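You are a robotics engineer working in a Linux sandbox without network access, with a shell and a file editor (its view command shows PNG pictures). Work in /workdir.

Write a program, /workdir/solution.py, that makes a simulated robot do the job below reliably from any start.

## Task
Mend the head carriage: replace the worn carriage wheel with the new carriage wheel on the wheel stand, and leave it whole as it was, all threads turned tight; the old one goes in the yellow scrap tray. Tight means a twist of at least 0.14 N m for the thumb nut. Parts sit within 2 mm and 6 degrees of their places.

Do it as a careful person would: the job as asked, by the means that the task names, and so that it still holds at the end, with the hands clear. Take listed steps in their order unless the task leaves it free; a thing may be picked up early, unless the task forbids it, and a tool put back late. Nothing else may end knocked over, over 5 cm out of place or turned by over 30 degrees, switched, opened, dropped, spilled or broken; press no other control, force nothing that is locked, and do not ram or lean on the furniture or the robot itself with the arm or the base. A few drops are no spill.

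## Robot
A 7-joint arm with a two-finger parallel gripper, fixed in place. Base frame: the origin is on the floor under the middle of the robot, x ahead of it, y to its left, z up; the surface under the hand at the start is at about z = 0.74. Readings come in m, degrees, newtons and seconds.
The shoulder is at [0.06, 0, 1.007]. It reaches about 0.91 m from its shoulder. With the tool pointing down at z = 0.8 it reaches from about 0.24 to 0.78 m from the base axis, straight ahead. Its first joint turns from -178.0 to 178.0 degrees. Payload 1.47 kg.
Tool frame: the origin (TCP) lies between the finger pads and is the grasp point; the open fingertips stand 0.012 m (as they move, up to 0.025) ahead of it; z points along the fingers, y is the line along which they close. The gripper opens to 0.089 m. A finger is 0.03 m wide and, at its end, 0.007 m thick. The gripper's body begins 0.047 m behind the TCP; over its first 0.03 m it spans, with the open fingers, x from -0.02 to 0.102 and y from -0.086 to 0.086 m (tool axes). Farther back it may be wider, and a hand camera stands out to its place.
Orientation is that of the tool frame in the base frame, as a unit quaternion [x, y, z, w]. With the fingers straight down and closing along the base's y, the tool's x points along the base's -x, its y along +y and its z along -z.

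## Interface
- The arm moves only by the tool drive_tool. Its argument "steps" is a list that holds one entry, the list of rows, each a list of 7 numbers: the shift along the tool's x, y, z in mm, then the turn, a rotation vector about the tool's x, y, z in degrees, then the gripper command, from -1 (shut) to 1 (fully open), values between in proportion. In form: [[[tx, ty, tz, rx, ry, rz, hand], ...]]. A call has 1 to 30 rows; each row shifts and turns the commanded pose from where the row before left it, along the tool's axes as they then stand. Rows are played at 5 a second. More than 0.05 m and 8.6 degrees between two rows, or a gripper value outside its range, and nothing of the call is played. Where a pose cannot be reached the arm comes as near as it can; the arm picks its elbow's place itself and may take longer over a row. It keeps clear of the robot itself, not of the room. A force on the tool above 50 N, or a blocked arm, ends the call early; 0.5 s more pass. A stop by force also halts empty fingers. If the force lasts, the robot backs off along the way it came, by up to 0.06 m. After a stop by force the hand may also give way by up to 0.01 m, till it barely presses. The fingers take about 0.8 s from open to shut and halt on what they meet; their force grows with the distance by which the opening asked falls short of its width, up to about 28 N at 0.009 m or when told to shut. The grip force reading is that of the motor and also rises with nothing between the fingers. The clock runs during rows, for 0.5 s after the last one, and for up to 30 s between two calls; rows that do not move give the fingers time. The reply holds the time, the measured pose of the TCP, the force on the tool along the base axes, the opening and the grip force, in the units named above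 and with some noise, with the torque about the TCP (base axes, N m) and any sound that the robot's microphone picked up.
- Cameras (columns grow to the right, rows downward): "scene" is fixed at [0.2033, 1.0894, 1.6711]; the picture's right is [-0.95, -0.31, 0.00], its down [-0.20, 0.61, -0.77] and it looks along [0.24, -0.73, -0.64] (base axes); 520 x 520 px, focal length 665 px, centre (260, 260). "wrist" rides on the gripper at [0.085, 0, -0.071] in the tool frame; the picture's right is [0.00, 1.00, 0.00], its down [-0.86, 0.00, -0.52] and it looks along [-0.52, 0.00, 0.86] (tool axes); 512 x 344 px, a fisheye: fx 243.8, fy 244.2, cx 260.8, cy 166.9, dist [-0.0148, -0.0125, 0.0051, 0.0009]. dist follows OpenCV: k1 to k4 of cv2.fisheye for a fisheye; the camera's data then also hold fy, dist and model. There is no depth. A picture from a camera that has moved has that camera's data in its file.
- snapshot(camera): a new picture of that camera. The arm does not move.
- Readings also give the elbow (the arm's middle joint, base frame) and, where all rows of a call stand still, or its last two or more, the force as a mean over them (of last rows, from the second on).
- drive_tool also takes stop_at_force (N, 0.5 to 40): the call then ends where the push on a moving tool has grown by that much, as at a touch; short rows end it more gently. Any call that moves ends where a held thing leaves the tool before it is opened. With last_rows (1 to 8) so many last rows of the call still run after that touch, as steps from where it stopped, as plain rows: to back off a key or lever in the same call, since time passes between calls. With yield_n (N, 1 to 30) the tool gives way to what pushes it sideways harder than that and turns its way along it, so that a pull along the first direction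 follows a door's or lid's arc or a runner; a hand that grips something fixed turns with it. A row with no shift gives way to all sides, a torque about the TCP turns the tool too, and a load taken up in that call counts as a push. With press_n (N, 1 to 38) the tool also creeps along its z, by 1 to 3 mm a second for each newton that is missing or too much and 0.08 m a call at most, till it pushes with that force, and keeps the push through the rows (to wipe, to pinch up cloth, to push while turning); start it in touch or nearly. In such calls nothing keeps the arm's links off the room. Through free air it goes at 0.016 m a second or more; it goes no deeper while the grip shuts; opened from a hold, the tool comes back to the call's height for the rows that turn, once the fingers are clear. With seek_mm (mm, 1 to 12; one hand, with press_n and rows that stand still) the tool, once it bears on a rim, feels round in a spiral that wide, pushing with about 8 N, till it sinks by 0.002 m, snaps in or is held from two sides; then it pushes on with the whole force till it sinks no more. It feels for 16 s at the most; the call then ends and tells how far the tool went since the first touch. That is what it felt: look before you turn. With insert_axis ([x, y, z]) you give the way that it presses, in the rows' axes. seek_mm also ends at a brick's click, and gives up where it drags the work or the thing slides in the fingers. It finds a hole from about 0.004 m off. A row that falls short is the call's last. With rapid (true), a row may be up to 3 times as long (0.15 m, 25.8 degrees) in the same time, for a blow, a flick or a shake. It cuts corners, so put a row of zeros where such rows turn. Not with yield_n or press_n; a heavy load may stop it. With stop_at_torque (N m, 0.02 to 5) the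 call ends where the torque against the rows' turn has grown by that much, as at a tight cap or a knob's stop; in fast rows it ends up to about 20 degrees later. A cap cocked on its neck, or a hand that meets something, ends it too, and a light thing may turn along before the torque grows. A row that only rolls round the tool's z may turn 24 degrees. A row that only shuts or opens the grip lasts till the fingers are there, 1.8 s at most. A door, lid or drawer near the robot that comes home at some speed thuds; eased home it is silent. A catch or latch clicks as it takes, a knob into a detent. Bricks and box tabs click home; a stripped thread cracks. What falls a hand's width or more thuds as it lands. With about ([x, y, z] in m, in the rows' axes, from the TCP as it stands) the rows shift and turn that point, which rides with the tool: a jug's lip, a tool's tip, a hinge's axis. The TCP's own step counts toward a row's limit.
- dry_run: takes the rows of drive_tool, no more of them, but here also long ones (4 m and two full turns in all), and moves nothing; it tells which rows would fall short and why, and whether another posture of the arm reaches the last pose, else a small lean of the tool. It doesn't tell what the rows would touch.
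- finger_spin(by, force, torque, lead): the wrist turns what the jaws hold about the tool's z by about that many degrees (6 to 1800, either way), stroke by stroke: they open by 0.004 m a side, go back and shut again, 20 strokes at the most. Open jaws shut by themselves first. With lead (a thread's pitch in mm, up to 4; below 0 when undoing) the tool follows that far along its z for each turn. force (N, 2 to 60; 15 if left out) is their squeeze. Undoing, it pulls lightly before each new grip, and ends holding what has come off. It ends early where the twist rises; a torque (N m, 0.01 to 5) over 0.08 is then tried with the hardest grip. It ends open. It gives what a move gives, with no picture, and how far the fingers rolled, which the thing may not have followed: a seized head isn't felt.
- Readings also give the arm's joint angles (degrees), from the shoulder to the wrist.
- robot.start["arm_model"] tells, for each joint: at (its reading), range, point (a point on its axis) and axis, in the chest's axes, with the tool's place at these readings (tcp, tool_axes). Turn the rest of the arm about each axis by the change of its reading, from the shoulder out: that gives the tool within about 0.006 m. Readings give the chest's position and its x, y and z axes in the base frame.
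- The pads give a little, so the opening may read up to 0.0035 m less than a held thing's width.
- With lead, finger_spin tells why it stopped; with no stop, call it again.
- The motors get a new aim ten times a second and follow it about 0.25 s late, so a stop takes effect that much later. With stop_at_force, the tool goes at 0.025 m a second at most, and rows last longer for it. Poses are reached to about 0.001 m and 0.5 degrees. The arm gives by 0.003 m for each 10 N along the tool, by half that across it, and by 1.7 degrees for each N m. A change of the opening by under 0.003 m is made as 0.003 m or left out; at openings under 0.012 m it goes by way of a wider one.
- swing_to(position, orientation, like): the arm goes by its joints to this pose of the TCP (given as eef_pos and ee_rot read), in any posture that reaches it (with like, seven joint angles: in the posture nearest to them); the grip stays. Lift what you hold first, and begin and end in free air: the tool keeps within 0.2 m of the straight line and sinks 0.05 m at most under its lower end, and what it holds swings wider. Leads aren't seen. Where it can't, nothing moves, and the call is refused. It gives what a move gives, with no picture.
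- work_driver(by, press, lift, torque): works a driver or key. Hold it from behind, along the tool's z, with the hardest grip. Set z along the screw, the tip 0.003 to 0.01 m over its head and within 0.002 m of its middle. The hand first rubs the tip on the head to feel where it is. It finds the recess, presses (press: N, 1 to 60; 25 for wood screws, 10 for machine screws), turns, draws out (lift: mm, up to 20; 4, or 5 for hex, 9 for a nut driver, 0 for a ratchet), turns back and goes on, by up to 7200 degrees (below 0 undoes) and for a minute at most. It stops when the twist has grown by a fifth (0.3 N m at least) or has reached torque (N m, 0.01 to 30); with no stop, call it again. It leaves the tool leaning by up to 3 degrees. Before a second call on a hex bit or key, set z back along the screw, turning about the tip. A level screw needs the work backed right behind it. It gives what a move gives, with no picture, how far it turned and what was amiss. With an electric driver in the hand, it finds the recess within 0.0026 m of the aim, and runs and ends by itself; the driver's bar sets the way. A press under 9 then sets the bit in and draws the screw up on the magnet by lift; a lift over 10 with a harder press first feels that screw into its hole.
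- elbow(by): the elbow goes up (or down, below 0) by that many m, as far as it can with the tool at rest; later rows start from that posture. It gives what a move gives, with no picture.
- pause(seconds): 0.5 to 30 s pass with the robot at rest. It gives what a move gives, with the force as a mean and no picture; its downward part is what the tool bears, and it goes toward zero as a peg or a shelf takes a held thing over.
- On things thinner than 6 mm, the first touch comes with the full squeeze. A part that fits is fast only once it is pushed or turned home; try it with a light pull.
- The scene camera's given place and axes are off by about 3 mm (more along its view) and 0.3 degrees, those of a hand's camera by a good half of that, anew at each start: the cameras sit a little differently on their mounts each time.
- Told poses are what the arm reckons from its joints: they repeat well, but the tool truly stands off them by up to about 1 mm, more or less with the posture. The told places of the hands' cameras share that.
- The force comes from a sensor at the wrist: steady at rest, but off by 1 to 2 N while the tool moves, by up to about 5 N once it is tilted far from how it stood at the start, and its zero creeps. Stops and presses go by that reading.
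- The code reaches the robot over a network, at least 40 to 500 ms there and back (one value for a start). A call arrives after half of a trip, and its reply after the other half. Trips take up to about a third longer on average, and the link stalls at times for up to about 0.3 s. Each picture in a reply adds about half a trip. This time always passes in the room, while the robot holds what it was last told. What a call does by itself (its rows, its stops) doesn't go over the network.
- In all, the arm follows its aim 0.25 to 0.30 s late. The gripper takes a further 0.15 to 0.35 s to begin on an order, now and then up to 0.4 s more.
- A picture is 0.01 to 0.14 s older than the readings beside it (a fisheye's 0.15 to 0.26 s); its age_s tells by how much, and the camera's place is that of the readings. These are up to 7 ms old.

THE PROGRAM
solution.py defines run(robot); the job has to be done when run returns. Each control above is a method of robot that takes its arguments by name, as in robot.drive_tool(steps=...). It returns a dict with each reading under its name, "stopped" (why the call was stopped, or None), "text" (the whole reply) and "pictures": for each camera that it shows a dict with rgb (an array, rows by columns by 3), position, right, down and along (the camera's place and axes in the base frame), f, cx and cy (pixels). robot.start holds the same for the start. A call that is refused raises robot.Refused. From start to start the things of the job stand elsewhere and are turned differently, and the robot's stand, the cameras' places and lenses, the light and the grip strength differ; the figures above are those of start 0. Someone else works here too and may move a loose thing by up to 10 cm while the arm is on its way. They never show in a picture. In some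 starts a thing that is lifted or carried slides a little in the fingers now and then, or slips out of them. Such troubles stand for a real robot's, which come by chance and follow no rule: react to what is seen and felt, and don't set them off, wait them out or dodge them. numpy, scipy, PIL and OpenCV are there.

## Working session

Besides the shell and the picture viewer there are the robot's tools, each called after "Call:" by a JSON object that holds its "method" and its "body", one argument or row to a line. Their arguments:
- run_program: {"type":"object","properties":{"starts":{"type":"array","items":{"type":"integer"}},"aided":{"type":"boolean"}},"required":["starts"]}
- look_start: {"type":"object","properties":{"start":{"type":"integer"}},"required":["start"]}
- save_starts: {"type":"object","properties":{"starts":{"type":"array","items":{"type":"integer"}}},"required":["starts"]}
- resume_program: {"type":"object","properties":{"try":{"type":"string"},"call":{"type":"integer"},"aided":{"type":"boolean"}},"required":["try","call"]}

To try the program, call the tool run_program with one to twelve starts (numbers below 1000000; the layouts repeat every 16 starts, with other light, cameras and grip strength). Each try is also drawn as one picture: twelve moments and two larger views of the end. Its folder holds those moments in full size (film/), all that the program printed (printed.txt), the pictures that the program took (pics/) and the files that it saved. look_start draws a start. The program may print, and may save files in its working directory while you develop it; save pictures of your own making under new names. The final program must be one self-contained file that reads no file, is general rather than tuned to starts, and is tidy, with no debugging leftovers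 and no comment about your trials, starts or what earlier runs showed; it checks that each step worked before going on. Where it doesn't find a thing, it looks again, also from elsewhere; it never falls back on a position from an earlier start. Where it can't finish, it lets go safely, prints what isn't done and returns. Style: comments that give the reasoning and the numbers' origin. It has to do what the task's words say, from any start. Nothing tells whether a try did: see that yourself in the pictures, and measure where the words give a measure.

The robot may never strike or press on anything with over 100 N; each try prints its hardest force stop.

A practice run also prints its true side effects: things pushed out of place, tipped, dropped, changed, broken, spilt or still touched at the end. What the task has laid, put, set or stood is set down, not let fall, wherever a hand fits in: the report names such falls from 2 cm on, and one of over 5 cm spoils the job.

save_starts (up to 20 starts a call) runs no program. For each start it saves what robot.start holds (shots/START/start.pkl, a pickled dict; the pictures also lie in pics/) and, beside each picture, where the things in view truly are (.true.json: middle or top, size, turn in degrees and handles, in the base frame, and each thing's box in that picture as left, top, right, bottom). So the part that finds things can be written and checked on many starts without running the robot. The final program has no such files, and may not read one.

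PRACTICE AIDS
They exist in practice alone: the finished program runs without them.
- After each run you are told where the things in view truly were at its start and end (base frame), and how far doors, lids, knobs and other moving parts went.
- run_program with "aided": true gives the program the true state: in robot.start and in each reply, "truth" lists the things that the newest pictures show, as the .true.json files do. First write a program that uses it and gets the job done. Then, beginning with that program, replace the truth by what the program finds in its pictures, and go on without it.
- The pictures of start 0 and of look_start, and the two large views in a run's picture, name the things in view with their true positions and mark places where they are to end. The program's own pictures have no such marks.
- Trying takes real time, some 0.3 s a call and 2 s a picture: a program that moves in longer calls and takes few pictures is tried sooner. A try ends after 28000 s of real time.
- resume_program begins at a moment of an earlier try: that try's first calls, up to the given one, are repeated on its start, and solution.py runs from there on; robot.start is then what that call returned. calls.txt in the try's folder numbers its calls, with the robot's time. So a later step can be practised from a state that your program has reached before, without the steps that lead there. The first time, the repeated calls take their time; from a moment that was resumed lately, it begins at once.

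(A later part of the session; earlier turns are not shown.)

View /workdir/tmp/b.png

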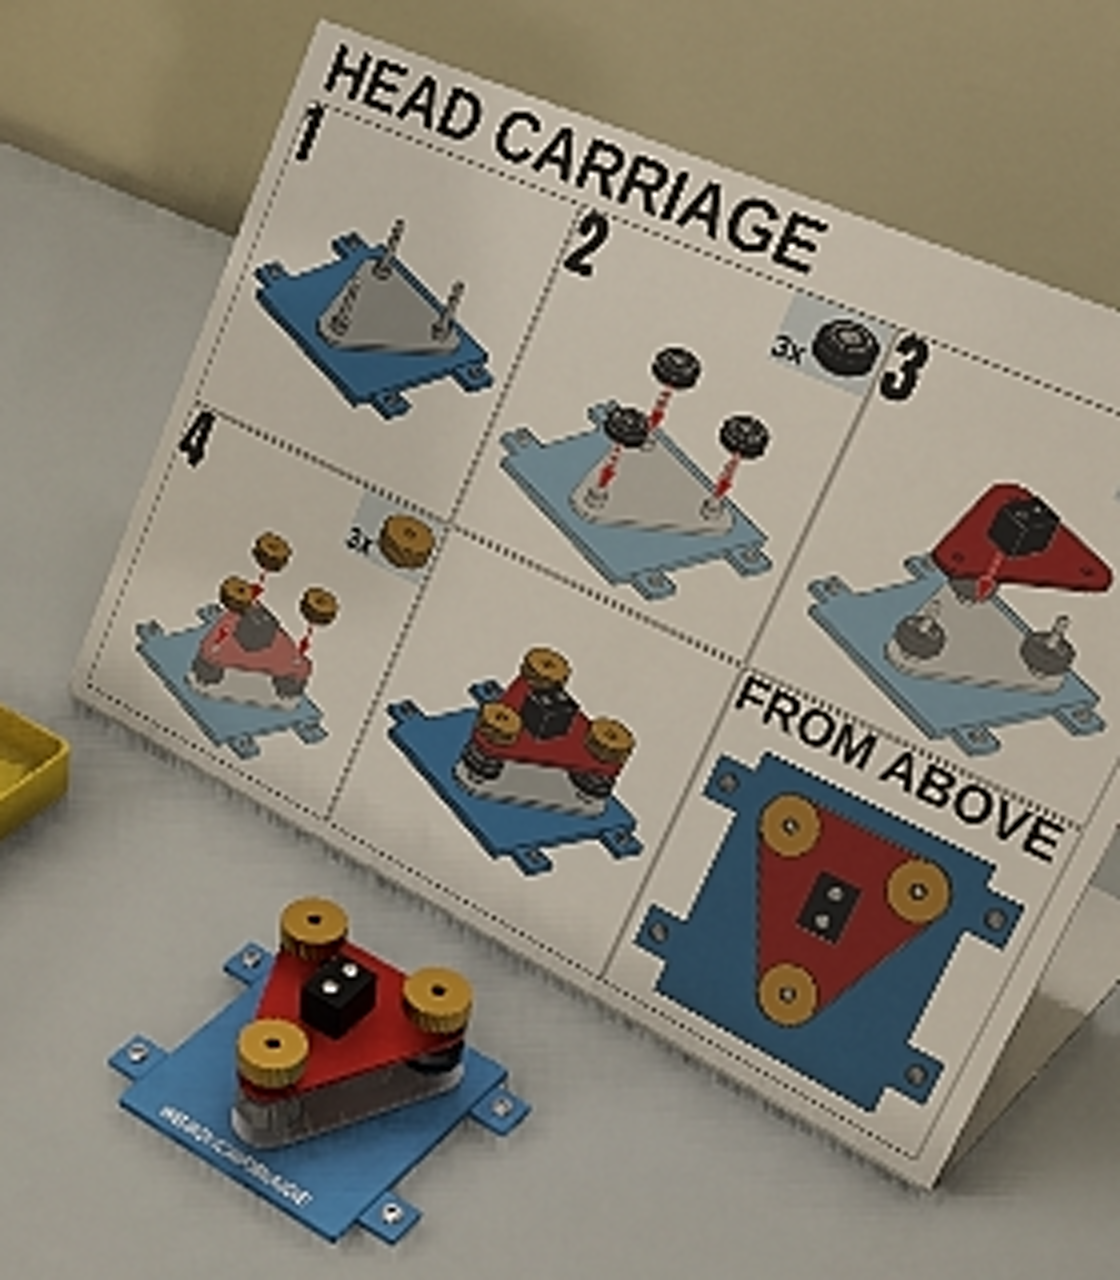

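```bash
cd /workdir; mkdir -p dev; cat > dev/base.py <<'E'
import numpy as np, cv2, pickle, time
from scipy.spatial.transform import Rotation as Rot
np.set_printoptions(precision=4, suppress=True, linewidth=160)
R0 = np.diag([-1.0, 1.0, -1.0])
def ori(yaw=0, lean=0):
    return Rot.from_euler('z', yaw, degrees=True).as_matrix() @ Rot.from_euler('y', -lean, degrees=True).as_matrix() @ R0
class Arm:
    def __init__(s, robot):
        s.r = robot; s.grip = 1.0; s.take(robot.start); s.n=0
    def take(s, rep):
        s.rep = rep
        s.p = np.array(rep['eef_pos'], float); s.R = Rot.from_quat(rep['ee_rot']).as_matrix()
        return rep
    def rows(s, p, R, grip=None, step=0.04, p0=None, Rs=None):
        g = s.grip if grip is None else grip
        p0 = s.p if p0 is None else p0; Rs = s.R if Rs is None else Rs
        rv = Rot.from_matrix(Rs.T @ R).as_rotvec()
        d = np.asarray(p) - p0
        n = int(max(1, np.ceil(np.linalg.norm(d)/step), np.ceil(np.degrees(np.linalg.norm(rv))/8)))
        out=[]; Rc=Rs.copy()
        for i in range(n):
            out.append([*(Rc.T @ d/n*1000), *np.degrees(rv/n), g])
            Rc = Rc @ Rot.from_rotvec(rv/n).as_matrix()
        return [[float(x) for x in r] for r in out]
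    def go(s, p, R=None, grip=None, step=0.04, **kw):
        R = s.R if R is None else R
        if grip is not None: s.grip=grip
        rows = s.rows(p, R, step=step)
        for i in range(0,len(rows),30):
            s.take(s.r.drive_tool(steps=[rows[i:i+30]], **kw))
        print('go', np.array(p), '->', s.p, 'err', (s.p-p)*1000, np.degrees(Rot.from_matrix(s.R@R.T).as_rotvec()), 'F',s.rep['force'],'w',s.rep['width'],'t',s.rep['time'], s.rep['stopped'], list(s.rep.get('pictures',{})))
        return s.rep
    def snap(s, name, cam='wrist'):
        rep = s.r.snapshot(camera=cam)
        pickle.dump(rep, open(f'{name}.pkl','wb'))
        return rep
def thing(rep, name):
    return [t for t in rep['truth'] if t['name']==name]
E
cat > dev/e1.py <<'E'
def run(robot):
    a = Arm(robot)
    print(robot.start['truth'])
    c = np.array(thing(robot.start,'front plate')[0]['centre'])
    st = np.array(thing(robot.start,'wheel stand')[0]['centre'])
    r=a.go(c+[0,0,0.12], ori())
    print(r['text']); print(r.keys())
    r=a.snap('v0'); print(r['text']); print(r.keys())
    a.go(c+[0.03,0,0.05], ori()); a.snap('v1')
    a.go(c+[0.06,0,0.04], ori()); a.snap('v2')
    a.go(c+[0.0,0,0.04], ori()); a.snap('v3')
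    a.go(c+[-0.03,0,0.04], ori()); a.snap('v4')
    a.go(c+[-0.09,0,0.04], ori()); 
    a.go(c+[-0.09,0,0.0], ori()); a.snap('v5')
    a.go(c+[-0.07,0,0.0], ori(0,25)); a.snap('v6')
    a.go(c+[-0.07,0,0.06], ori(0,0));
    a.go(c+[0,-0.07,0.06], ori(90,0)); a.snap('v7')
    a.go(c+[0,-0.07,0.0], ori(90,25)); a.snap('v8')
    a.go(c+[0,-0.07,0.06], ori(90,0));
    a.go(st+[0,0,0.06], ori(0,0)); a.snap('v9')
    a.go(st+[-0.03,0,0.03], ori(0,25)); a.snap('v10')
    a.go(st+[0,0,0.06], ori(0,0))
    for p in ([0.766,-0.04,0.78],[0.766,-0.04,0.85],[0.782,-0.16,0.76],[0.753,-0.1,0.76]):
        rv = Rot.from_matrix(a.R.T @ ori()).as_rotvec()
        r=robot.dry_run(steps=[[[*map(float,a.R.T@(p-a.p)*1000),*map(float,np.degrees(rv)),1]]])
        print(p, r)
E
cat dev/base.py dev/e1.py > solution.py
```

```text
(no output)
```

Call:
{"method": "run_program", "body": {
  "starts": [0],
  "aided": true
}}

```text
start 0: the program ran to its end; ended at 36 s after 30 calls; force stops 0; side effects: none; picture: runs/002_start0/film.png
truly, at the start (base frame, m): carriage wheel middle [0.566, 0.166, 0.759], turned -90.0 degrees; carriage wheel middle [0.403, -0.022, 0.757], turned -59.0 degrees; front plate middle [0.536, 0.138, 0.778], turned -90.0 degrees; thumb nut middle [0.566, 0.166, 0.78], turned -90.0 degrees; thumb nut middle [0.566, 0.11, 0.78], turned -90.0 degrees; thumb nut middle [0.505, 0.138, 0.78], turned -90.0 degrees; worn carriage wheel middle [0.505, 0.138, 0.759], turned -90.0 degrees; yellow scrap tray top [0.545, 0.368, 0.744], turned -90.0 degrees; wheel stand middle [0.403, -0.022, 0.748], turned -59.0 degrees; scrap tray middle [0.545, 0.368, 0.752], turned -90.0 degrees
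truly, at the end (base frame, m): carriage wheel middle [0.566, 0.166, 0.759], turned -90.0 degrees; carriage wheel middle [0.403, -0.022, 0.757], turned -59.0 degrees; front plate middle [0.536, 0.138, 0.778], turned -90.0 degrees; thumb nut middle [0.566, 0.166, 0.78], turned -90.0 degrees; thumb nut middle [0.566, 0.11, 0.78], turned -90.0 degrees; thumb nut middle [0.505, 0.138, 0.78], turned -90.0 degrees; worn carriage wheel middle [0.505, 0.138, 0.759], turned -90.0 degrees; yellow scrap tray top [0.545, 0.368, 0.744], turned -90.0 degrees; wheel stand middle [0.403, -0.022, 0.748], turned -59.0 degrees; gold stepper driver middle [0.508, -0.145, 0.755], turned -90.0 degrees; blue stepper driver middle [0.56, -0.145, 0.755], turned -90.0 degrees; blue stepper driver middle [0.508, -0.195, 0.755], turned -90.0 degrees; antistatic mat middle [0.56, -0.17, 0.742], turned -90.0 degrees; gold stepper driver middle [0.56, -0.195, 0.755], turned -90.0 degrees; blue stepper driver middle [0.612, -0.195, 0.755], turned -90.0 degrees; scrap tray middle [0.545, 0.368, 0.752], turned -90.0 degrees
12, 0.025], 'yaw': -90.0, 'tilt': 0, 'foot_top_z': [0.74, 0.765]}], 'pictures': {}}
[0.753, -0.1, 0.76] {'stopped': None, 'text': 'every row is in reach', 'every row is in reach': '', 'truth': [{'name': 'carriage wheel', 'centre': [0.566, 0.166, 0.759], 'size': [0.024, 0.024, 0.01], 'yaw': -90.0, 'tilt': 0, 'foot_top_z': [0.754, 0.764]}, {'name': 'carriage wheel', 'centre': [0.403, -0.022, 0.757], 'size': [0.024, 0.024, 0.01], 'yaw': -59.0, 'tilt': 0, 'foot_top_z': [0.752, 0.762]}, {'name': 'front plate', 'centre': [0.536, 0.138, 0.778], 'size': [0.08, 0.085, 0.027], 'yaw': -90.0, 'tilt': 0, 'foot_top_z': [0.764, 0.791]}, {'name': 'thumb nut', 'centre': [0.566, 0.166, 0.78], 'size':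 [0.025, 0.025, 0.014], 'yaw': -90.0, 'tilt': 0, 'foot_top_z': [0.773, 0.787]}, {'name': 'thumb nut', 'centre': [0.566, 0.11, 0.78], 'size': [0.025, 0.025, 0.014], 'yaw': -90.0, 'tilt': 0, 'foot_top_z': [0.773, 0.787]}, {'name': 'thumb nut', 'centre': [0.505, 0.138, 0.78], 'size': [0.025, 0.025, 0.014], 'yaw': -90.0, 'tilt': 0, 'foot_top_z': [0.773, 0.787]}, {'name': 'worn carriage wheel', 'centre': [0.505, 0.138, 0.759], 'size': [0.024, 0.024, 0.01], 'yaw': -90.0, 'tilt': 0, 'foot_top_z': [0.754, 0.764]}, {'name': 'yellow scrap tray', 'top': [0.545, 0.368, 0.744], 'size': [0.088, 0.108], 'yaw': -90.0}, {'name': 'wheel stand', 'centre': [0.403, -0.022, 0.748], 'size': [0.05, 0.05, 0.017], 'yaw': -59.0, 'tilt': 0, 'foot_top_z': [0.74, 0.757]}, {'name': 'gold stepper driver', 'centre': [0.508, -0.145, 0.755], 'size': [0.016, 0.02, 0.023], 'yaw': -90.0, 'tilt': 0, 'foot_top_z': [0.744, 0.767]}, {'name': 'blue stepper driver', 'centre': [0.56, -0.145, 0.755], 'size': [0.016, 0.02, 0.023], 'yaw': -90.0, 'tilt': 0, 'foot_top_z': [0.744, 0.767]}, {'name': 'blue stepper driver', 'centre': [0.508, -0.195, 0.755], 'size': [0.016, 0.02, 0.023], 'yaw': -90.0, 'tilt': 0, 'foot_top_z': [0.744, 0.767]}, {'name': 'antistatic mat', 'centre': [0.56, -0.17, 0.742], 'size': [0.1, 0.15, 0.004], 'yaw': -90.0, 'tilt': 0, 'foot_top_z': [0.74, 0.744]}, {'name': 'gold stepper driver', 'centre': [0.56, -0.195, 0.755], 'size': [0.016, 0.02, 0.023], 'yaw': -90.0, 'tilt': 0, 'foot_top_z': [0.744, 0.767]}, {'name': 'blue stepper driver', 'centre': [0.612, -0.195, 0.755], 'size': [0.016, 0.02, 0.023], 'yaw': -90.0, 'tilt': 0, 'foot_top_z': [0.744, 0.767]}, {'name': 'scrap tray', 'centre': [0.545, 0.368, 0.752], 'size': [0.1, 0.12, 0.025], 'yaw': -90.0, 'tilt': 0, 'foot_top_z': [0.74, 0.765]}], 'pictures':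 {}}
```

```bash
cd /workdir; ls -R runs/002_start0 | head -90; cut -c1-420 runs/002_start0/printed.txt; cat runs/002_start0/calls.txt | cut -c1-200 | head -12
```

```text
runs/002_start0:
calls.txt
film
film.png
pics
printed.txt
solution.py
v0.pkl
v1.pkl
v10.pkl
v2.pkl
v3.pkl
v4.pkl
v5.pkl
v6.pkl
v7.pkl
v8.pkl
v9.pkl

runs/002_start0/film:
00_0s.png
01_6s.png
02_6s.png
03_12s.png
04_18s.png
05_18s.png
06_23s.png
07_23s.png
08_28s.png
09_34s.png
10_34s.png
11_36s.png

runs/002_start0/pics:
000_scene.json
000_scene.png
000_wrist.json
000_wrist.png
002_wrist.json
002_wrist.png
004_wrist.json
004_wrist.png
007_wrist.json
007_wrist.png
009_wrist.json
009_wrist.png
011_wrist.json
011_wrist.png
015_wrist.json
015_wrist.png
017_wrist.json
017_wrist.png
021_wrist.json
021_wrist.png
024_wrist.json
024_wrist.png
028_wrist.json
028_wrist.png
030_wrist.json
030_wrist.png
[{'name': 'carriage wheel', 'centre': [0.566, 0.166, 0.759], 'size': [0.024, 0.024, 0.01], 'yaw': -90.0, 'tilt': 0, 'foot_top_z': [0.754, 0.764]}, {'name': 'carriage wheel', 'centre': [0.403, -0.022, 0.757], 'size': [0.024, 0.024, 0.01], 'yaw': -59.0, 'tilt': 0, 'foot_top_z': [0.752, 0.762]}, {'name': 'front plate', 'centre': [0.536, 0.138, 0.778], 'size': [0.08, 0.085, 0.027], 'yaw': -90.0, 'tilt': 0, 'foot_top_z': 
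go [0.536 0.138 0.898] -> [0.5361 0.1382 0.897 ] err [ 0.1  0.2 -1. ] [-0.1146  0.1146 -0.1146] F [0.2, 0.2, -0.1] w 0.0887 t 2.1 None []
time: 2.1
eef_pos: [0.5361, 0.1382, 0.897]
ee_rot: [0.001, 1.0, -0.001, -0.001]
force: [0.2, 0.2, -0.1]
wrist_torque: [-0.04, 0.04, 0.0]
width: 0.0887
finger_force: 0.0
joint angles: [58.2, 12.8, -44.2, 117.3, 10.9, 54.0, -171.7]
elbow: [0.145, 0.0668, 1.2842]
joints allow a turn about the tool's z of: [360.0, 0.0]
chest position: [0.0002, -0.0, 1.0068]
chest axes: [[1.0, 0.0, 0.0], [0.0, 1.0, 0.0], [0.0, 0.0, 1.0]]
dict_keys(['stopped', 'text', 'time', 'eef_pos', 'ee_rot', 'force', 'wrist_torque', 'width', 'finger_force', 'joint angles', 'elbow', "joints allow a turn about the tool's z of", 'chest position', 'chest axes', 'truth', 'pictures'])
taken
dict_keys(['stopped', 'text', 'taken', 'truth', 'pictures'])
go [0.566 0.138 0.828] -> [0.5664 0.1383 0.8297] err [0.4 0.3 1.7] [0.2292 0.1146 0.2292] F [0.9, -0.7, 0.1] w 0.0887 t 4.1 None []
go [0.596 0.138 0.818] -> [0.5951 0.1382 0.817 ] err [-0.9  0.2 -1. ] [-0.3438  0.     -0.2292] F [-0.1, 0.0, 0.0] w 0.0887 t 5.8 None []
go [0.536 0.138 0.818] -> [0.5354 0.1377 0.818 ] err [-0.6 -0.3 -0. ] [ 0.4584 -0.3438  0.3438] F [-0.4, 0.1, 0.0] w 0.0887 t 8.0 None []
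go [0.506 0.138 0.818] -> [0.5069 0.1377 0.8188] err [ 0.9 -0.3  0.8] [-0.2292  0.     -0.3438] F [0.0, -0.1, -0.1] w 0.0887 t 9.8 None []
go [0.446 0.138 0.818] -> [0.4455 0.1387 0.8172] err [-0.5  0.7 -0.8] [0.2292 0.     0.2292] F [0.1, 0.1, -0.1] w 0.0887 t 11.7 None []
go [0.446 0.138 0.778] -> [0.4463 0.1369 0.7782] err [ 0.3 -1.1  0.2] [-0.3438  0.2292 -0.1146] F [0.4, 0.1, 0.0] w 0.0887 t 12.8 None []
go [0.466 0.138 0.778] -> [0.4657 0.1388 0.7783] err [-0.3  0.8  0.3] [ 0.2485 -0.2937 -0.0623] F [1.0, 0.2, -0.6] w 0.0887 t 15.2 None []
go [0.466 0.138 0.838] -> [0.4656 0.1373 0.8379] err [-0.4 -0.7 -0.1] [0.1146 0.1146 0.1146] F [0.2, 0.0, -0.2] w 0.0887 t 17.5 None []
go [0.536 0.068 0.838] -> [0.5119 0.093  0.838 ] err [-24.1  25.   -0. ] [  0.0821   0.0821 -32.7699] F [0.1, 0.1, 0.0] w 0.0887 t 22.2 None []
go [0.536 0.068 0.778] -> [0.5115 0.0933 0.8379] err [-24.5  25.3  59.9] [-24.4746   7.1488 -32.2461] F [0.1, 0.1, 0.1] w 0.0887 t 23.9 None []
go [0.536 0.068 0.838] -> [0.5116 0.0933 0.8379] err [-24.4  25.3  -0.1] [ -0.1643   0.     -32.7699] F [0.2, -0.1, 0.0] w 0.0887 t 25.6 None []
go [ 0.403 -0.022  0.808] -> [ 0.4016 -0.0209  0.8076] err [-1.4  1.1 -0.4] [-0.2292 -0.2292 -0.2292] F [0.2, -0.1, -0.2] w 0.0887 t 28.2 None []
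go [ 0.373 -0.022  0.778] -> [ 0.3724 -0.0222  0.7785] err [-0.6 -0.2  0.5] [ 0.3604  0.2903 -0.0375] F [1.1, -0.1, -0.4] w 0.0887 t 31.6 None []
go [ 0.403 -0.022  0.808] -> [ 0.4035 -0.0222  0.808 ] err [ 0.5 -0.2  0. ] [0.     0.2292 0.2292] F [0.1, 0.0, -0.1] w 0.0887 t 33.9 None []
[0.766, -0.04, 0.78] {'stopped': None, 'text': 'every row is in reach', 'every row is in reach': '', 'truth': [{'name': 'carriage wheel', 'centre': [0.566, 0.166, 0.759], 'size': [0.024, 0.024, 0.01], 'yaw': -90.0, 'tilt': 0, 'foot_top_z': [0.754, 0.764]}, {'name': 'carriage wheel', 'centre': [0.403, -0.022, 0.757], 'size': [0.024, 0.024, 0.01], 'yaw': -59.0, 'tilt': 0, 'foot_top_z': [0.752, 0.762]}, {'name': 'front 
[0.766, -0.04, 0.85] {'stopped': None, 'text': 'every row is in reach', 'every row is in reach': '', 'truth': [{'name': 'carriage wheel', 'centre': [0.566, 0.166, 0.759], 'size': [0.024, 0.024, 0.01], 'yaw': -90.0, 'tilt': 0, 'foot_top_z': [0.754, 0.764]}, {'name': 'carriage wheel', 'centre': [0.403, -0.022, 0.757], 'size': [0.024, 0.024, 0.01], 'yaw': -59.0, 'tilt': 0, 'foot_top_z': [0.752, 0.762]}, {'name': 'front 
[0.782, -0.16, 0.76] {'stopped': None, 'text': 'would fall short: row 1 (row 1: joint 7 at its end (1 is at the shoulder); short by 0.022 m and 0.0 degrees; no clear posture reaches the last pose from here; it does with the tool turned by [0.0, -30.0, 0.0] degrees about the base axes)', 'would fall short': 'row 1 (row 1: joint 7 at its end (1 is at the shoulder); short by 0.022 m and 0.0 degrees; no clear posture rea
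[0.753, -0.1, 0.76] {'stopped': None, 'text': 'every row is in reach', 'every row is in reach': '', 'truth': [{'name': 'carriage wheel', 'centre': [0.566, 0.166, 0.759], 'size': [0.024, 0.024, 0.01], 'yaw': -90.0, 'tilt': 0, 'foot_top_z': [0.754, 0.764]}, {'name': 'carriage wheel', 'centre': [0.403, -0.022, 0.757], 'size': [0.024, 0.024, 0.01], 'yaw': -59.0, 'tilt': 0, 'foot_top_z': [0.752, 0.762]}, {'name': 'front p
1 2.1 s drive_tool
2 2.6 s snapshot
3 4.1 s drive_tool
4 4.5 s snapshot
5 5.8 s drive_tool
6 6.3 s snapshot
7 8.0 s drive_tool
8 8.4 s snapshot
9 9.8 s drive_tool
10 10.2 s snapshot
11 11.7 s drive_tool
12 12.8 s drive_tool
```

```bash
cd /workdir; cat > dev/mont.py <<'E'
import sys,cv2,numpy as np,pickle
def load(f):
    if f.endswith('.pkl'):
        d=pickle.load(open(f,'rb')); p=d['pictures'] if 'pictures' in d else {'w':d}
        return list(p.values())[0]['rgb'][...,::-1]
    return cv2.imread(f)
def mont(files,out,cols=2,scale=2,crop=None):
    ims=[]
    for f in files:
        a=load(f) if isinstance(f,str) else f
        if crop: a=a[crop[1]:crop[3],crop[0]:crop[2]]
        a=cv2.resize(a,None,fx=scale,fy=scale,interpolation=cv2.INTER_CUBIC)
        if isinstance(f,str): cv2.putText(a,f.split('/')[-1],(5,15),0,0.5,(0,255,255),1)
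        ims.append(a)
    h=max(i.shape[0] for i in ims);w=max(i.shape[1] for i in ims)
    ims=[cv2.copyMakeBorder(i,0,h-i.shape[0],0,w-i.shape[1],0) for i in ims]
    while len(ims)%cols: ims.append(np.zeros_like(ims[0]))
    cv2.imwrite(out,np.vstack([np.hstack(ims[i:i+cols]) for i in range(0,len(ims),cols)]))
if __name__=='__main__':
    out,cols,scale,crop=sys.argv[1:5]
    mont(sys.argv[5:],out,int(cols),float(scale),None if crop=='-' else [int(x) for x in crop.split(',')])
E
python3 dev/mont.py tmp/m.png 3 2.5 130,40,390,300 runs/002_start0/v{1,3,4,5,6,10}.pkl
```

```text
(no output)
```

View /workdir/tmp/m.png

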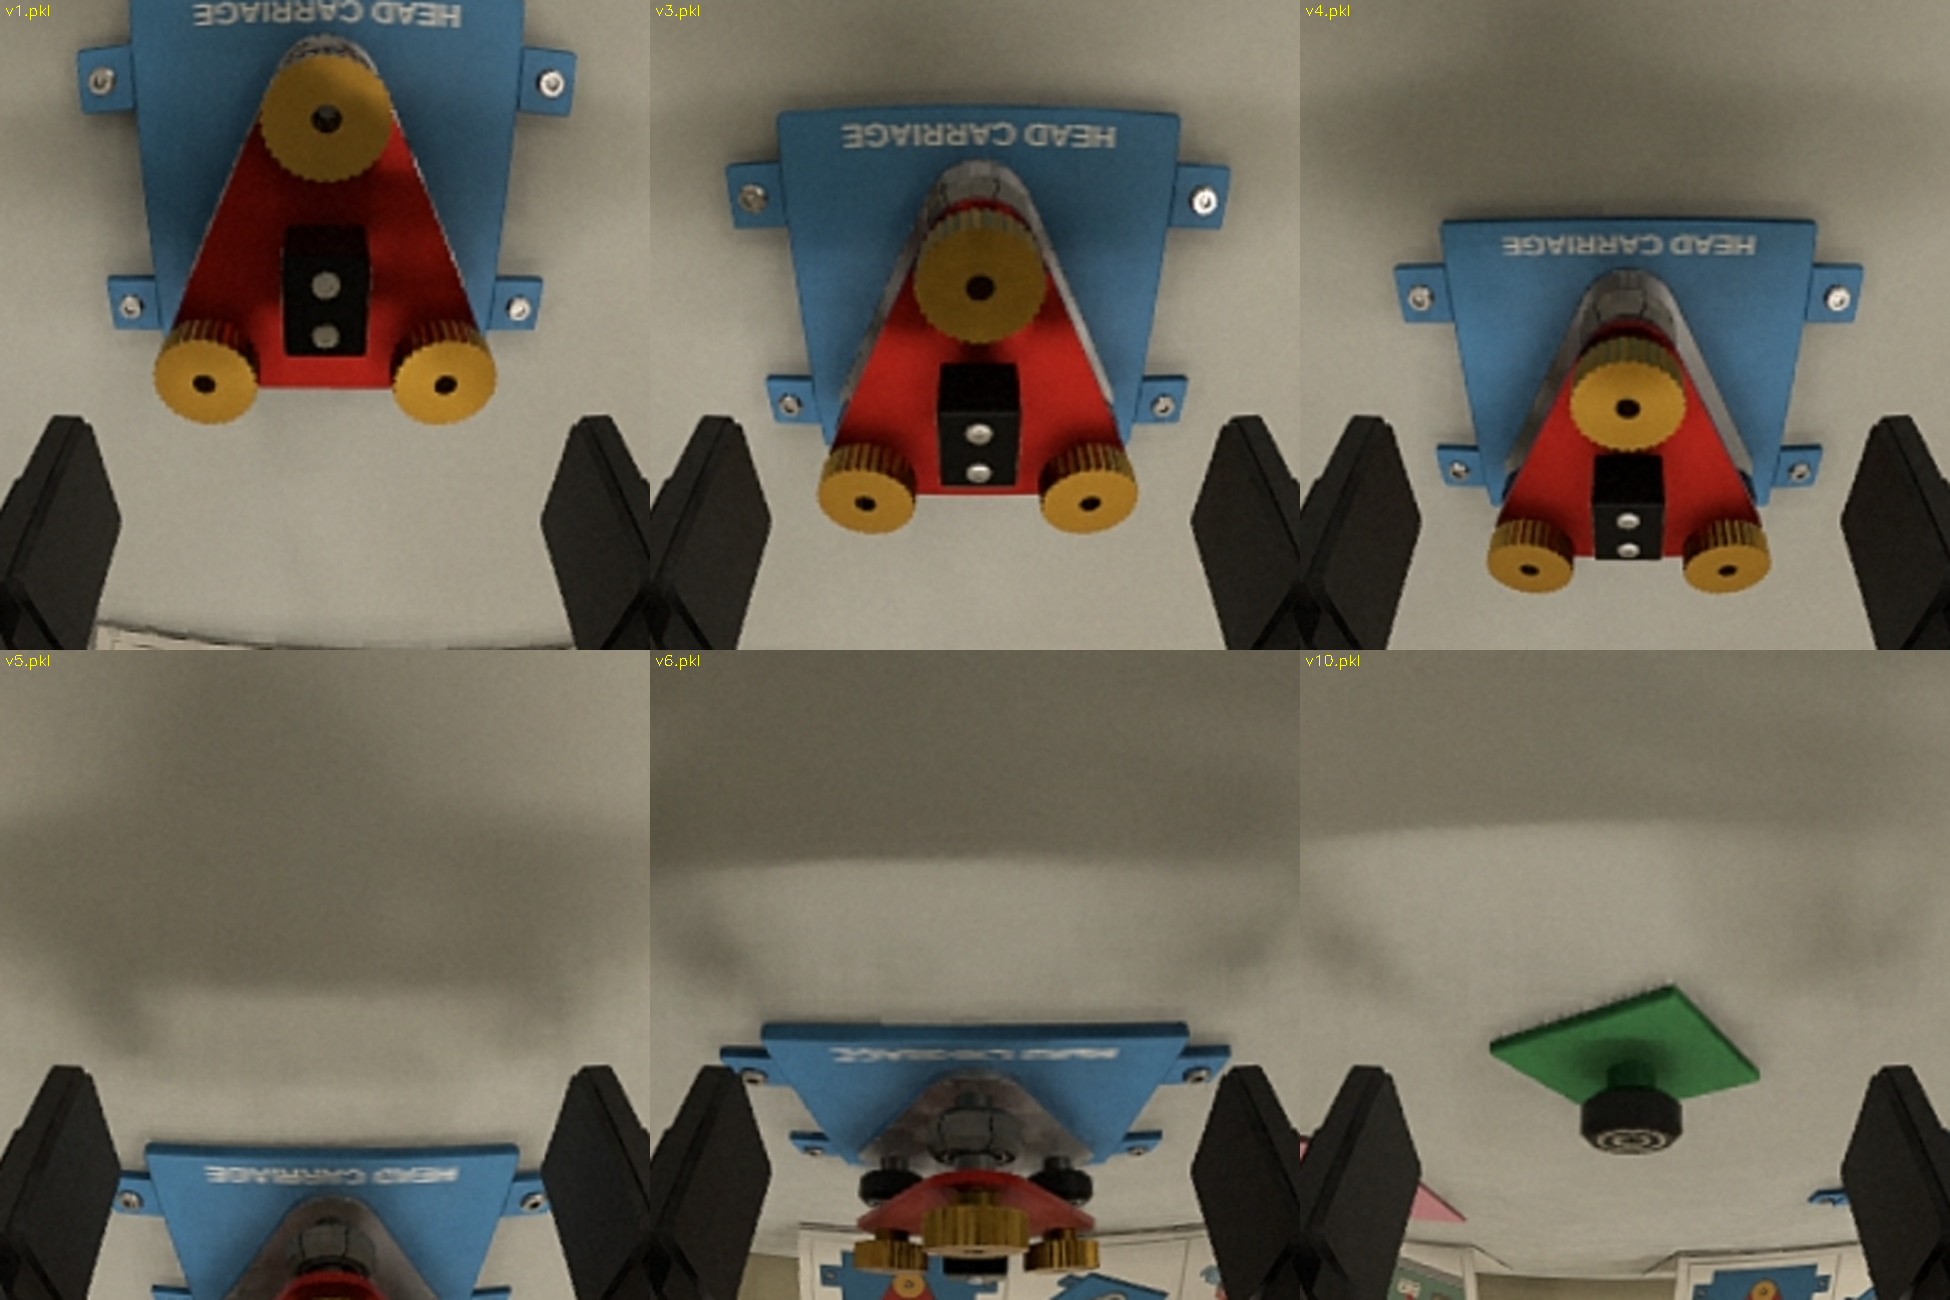

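```bash
cd /workdir; python3 dev/mont.py tmp/m.png 2 7 195,180,335,300 runs/002_start0/v{5,6,10,9}.pkl;  python3 dev/mont.py tmp/m2.png 2 2 - runs/002_start0/v{0,2,7,9}.pkl; grep -o "0.782, -0.16.*degrees about the base axes)" runs/002_start0/printed.txt | cut -c1-400
```

```text
0.782, -0.16, 0.76] {'stopped': None, 'text': 'would fall short: row 1 (row 1: joint 7 at its end (1 is at the shoulder); short by 0.022 m and 0.0 degrees; no clear posture reaches the last pose from here; it does with the tool turned by [0.0, -30.0, 0.0] degrees about the base axes)', 'would fall short': 'row 1 (row 1: joint 7 at its end (1 is at the shoulder); short by 0.022 m and 0.0 degrees; n
```

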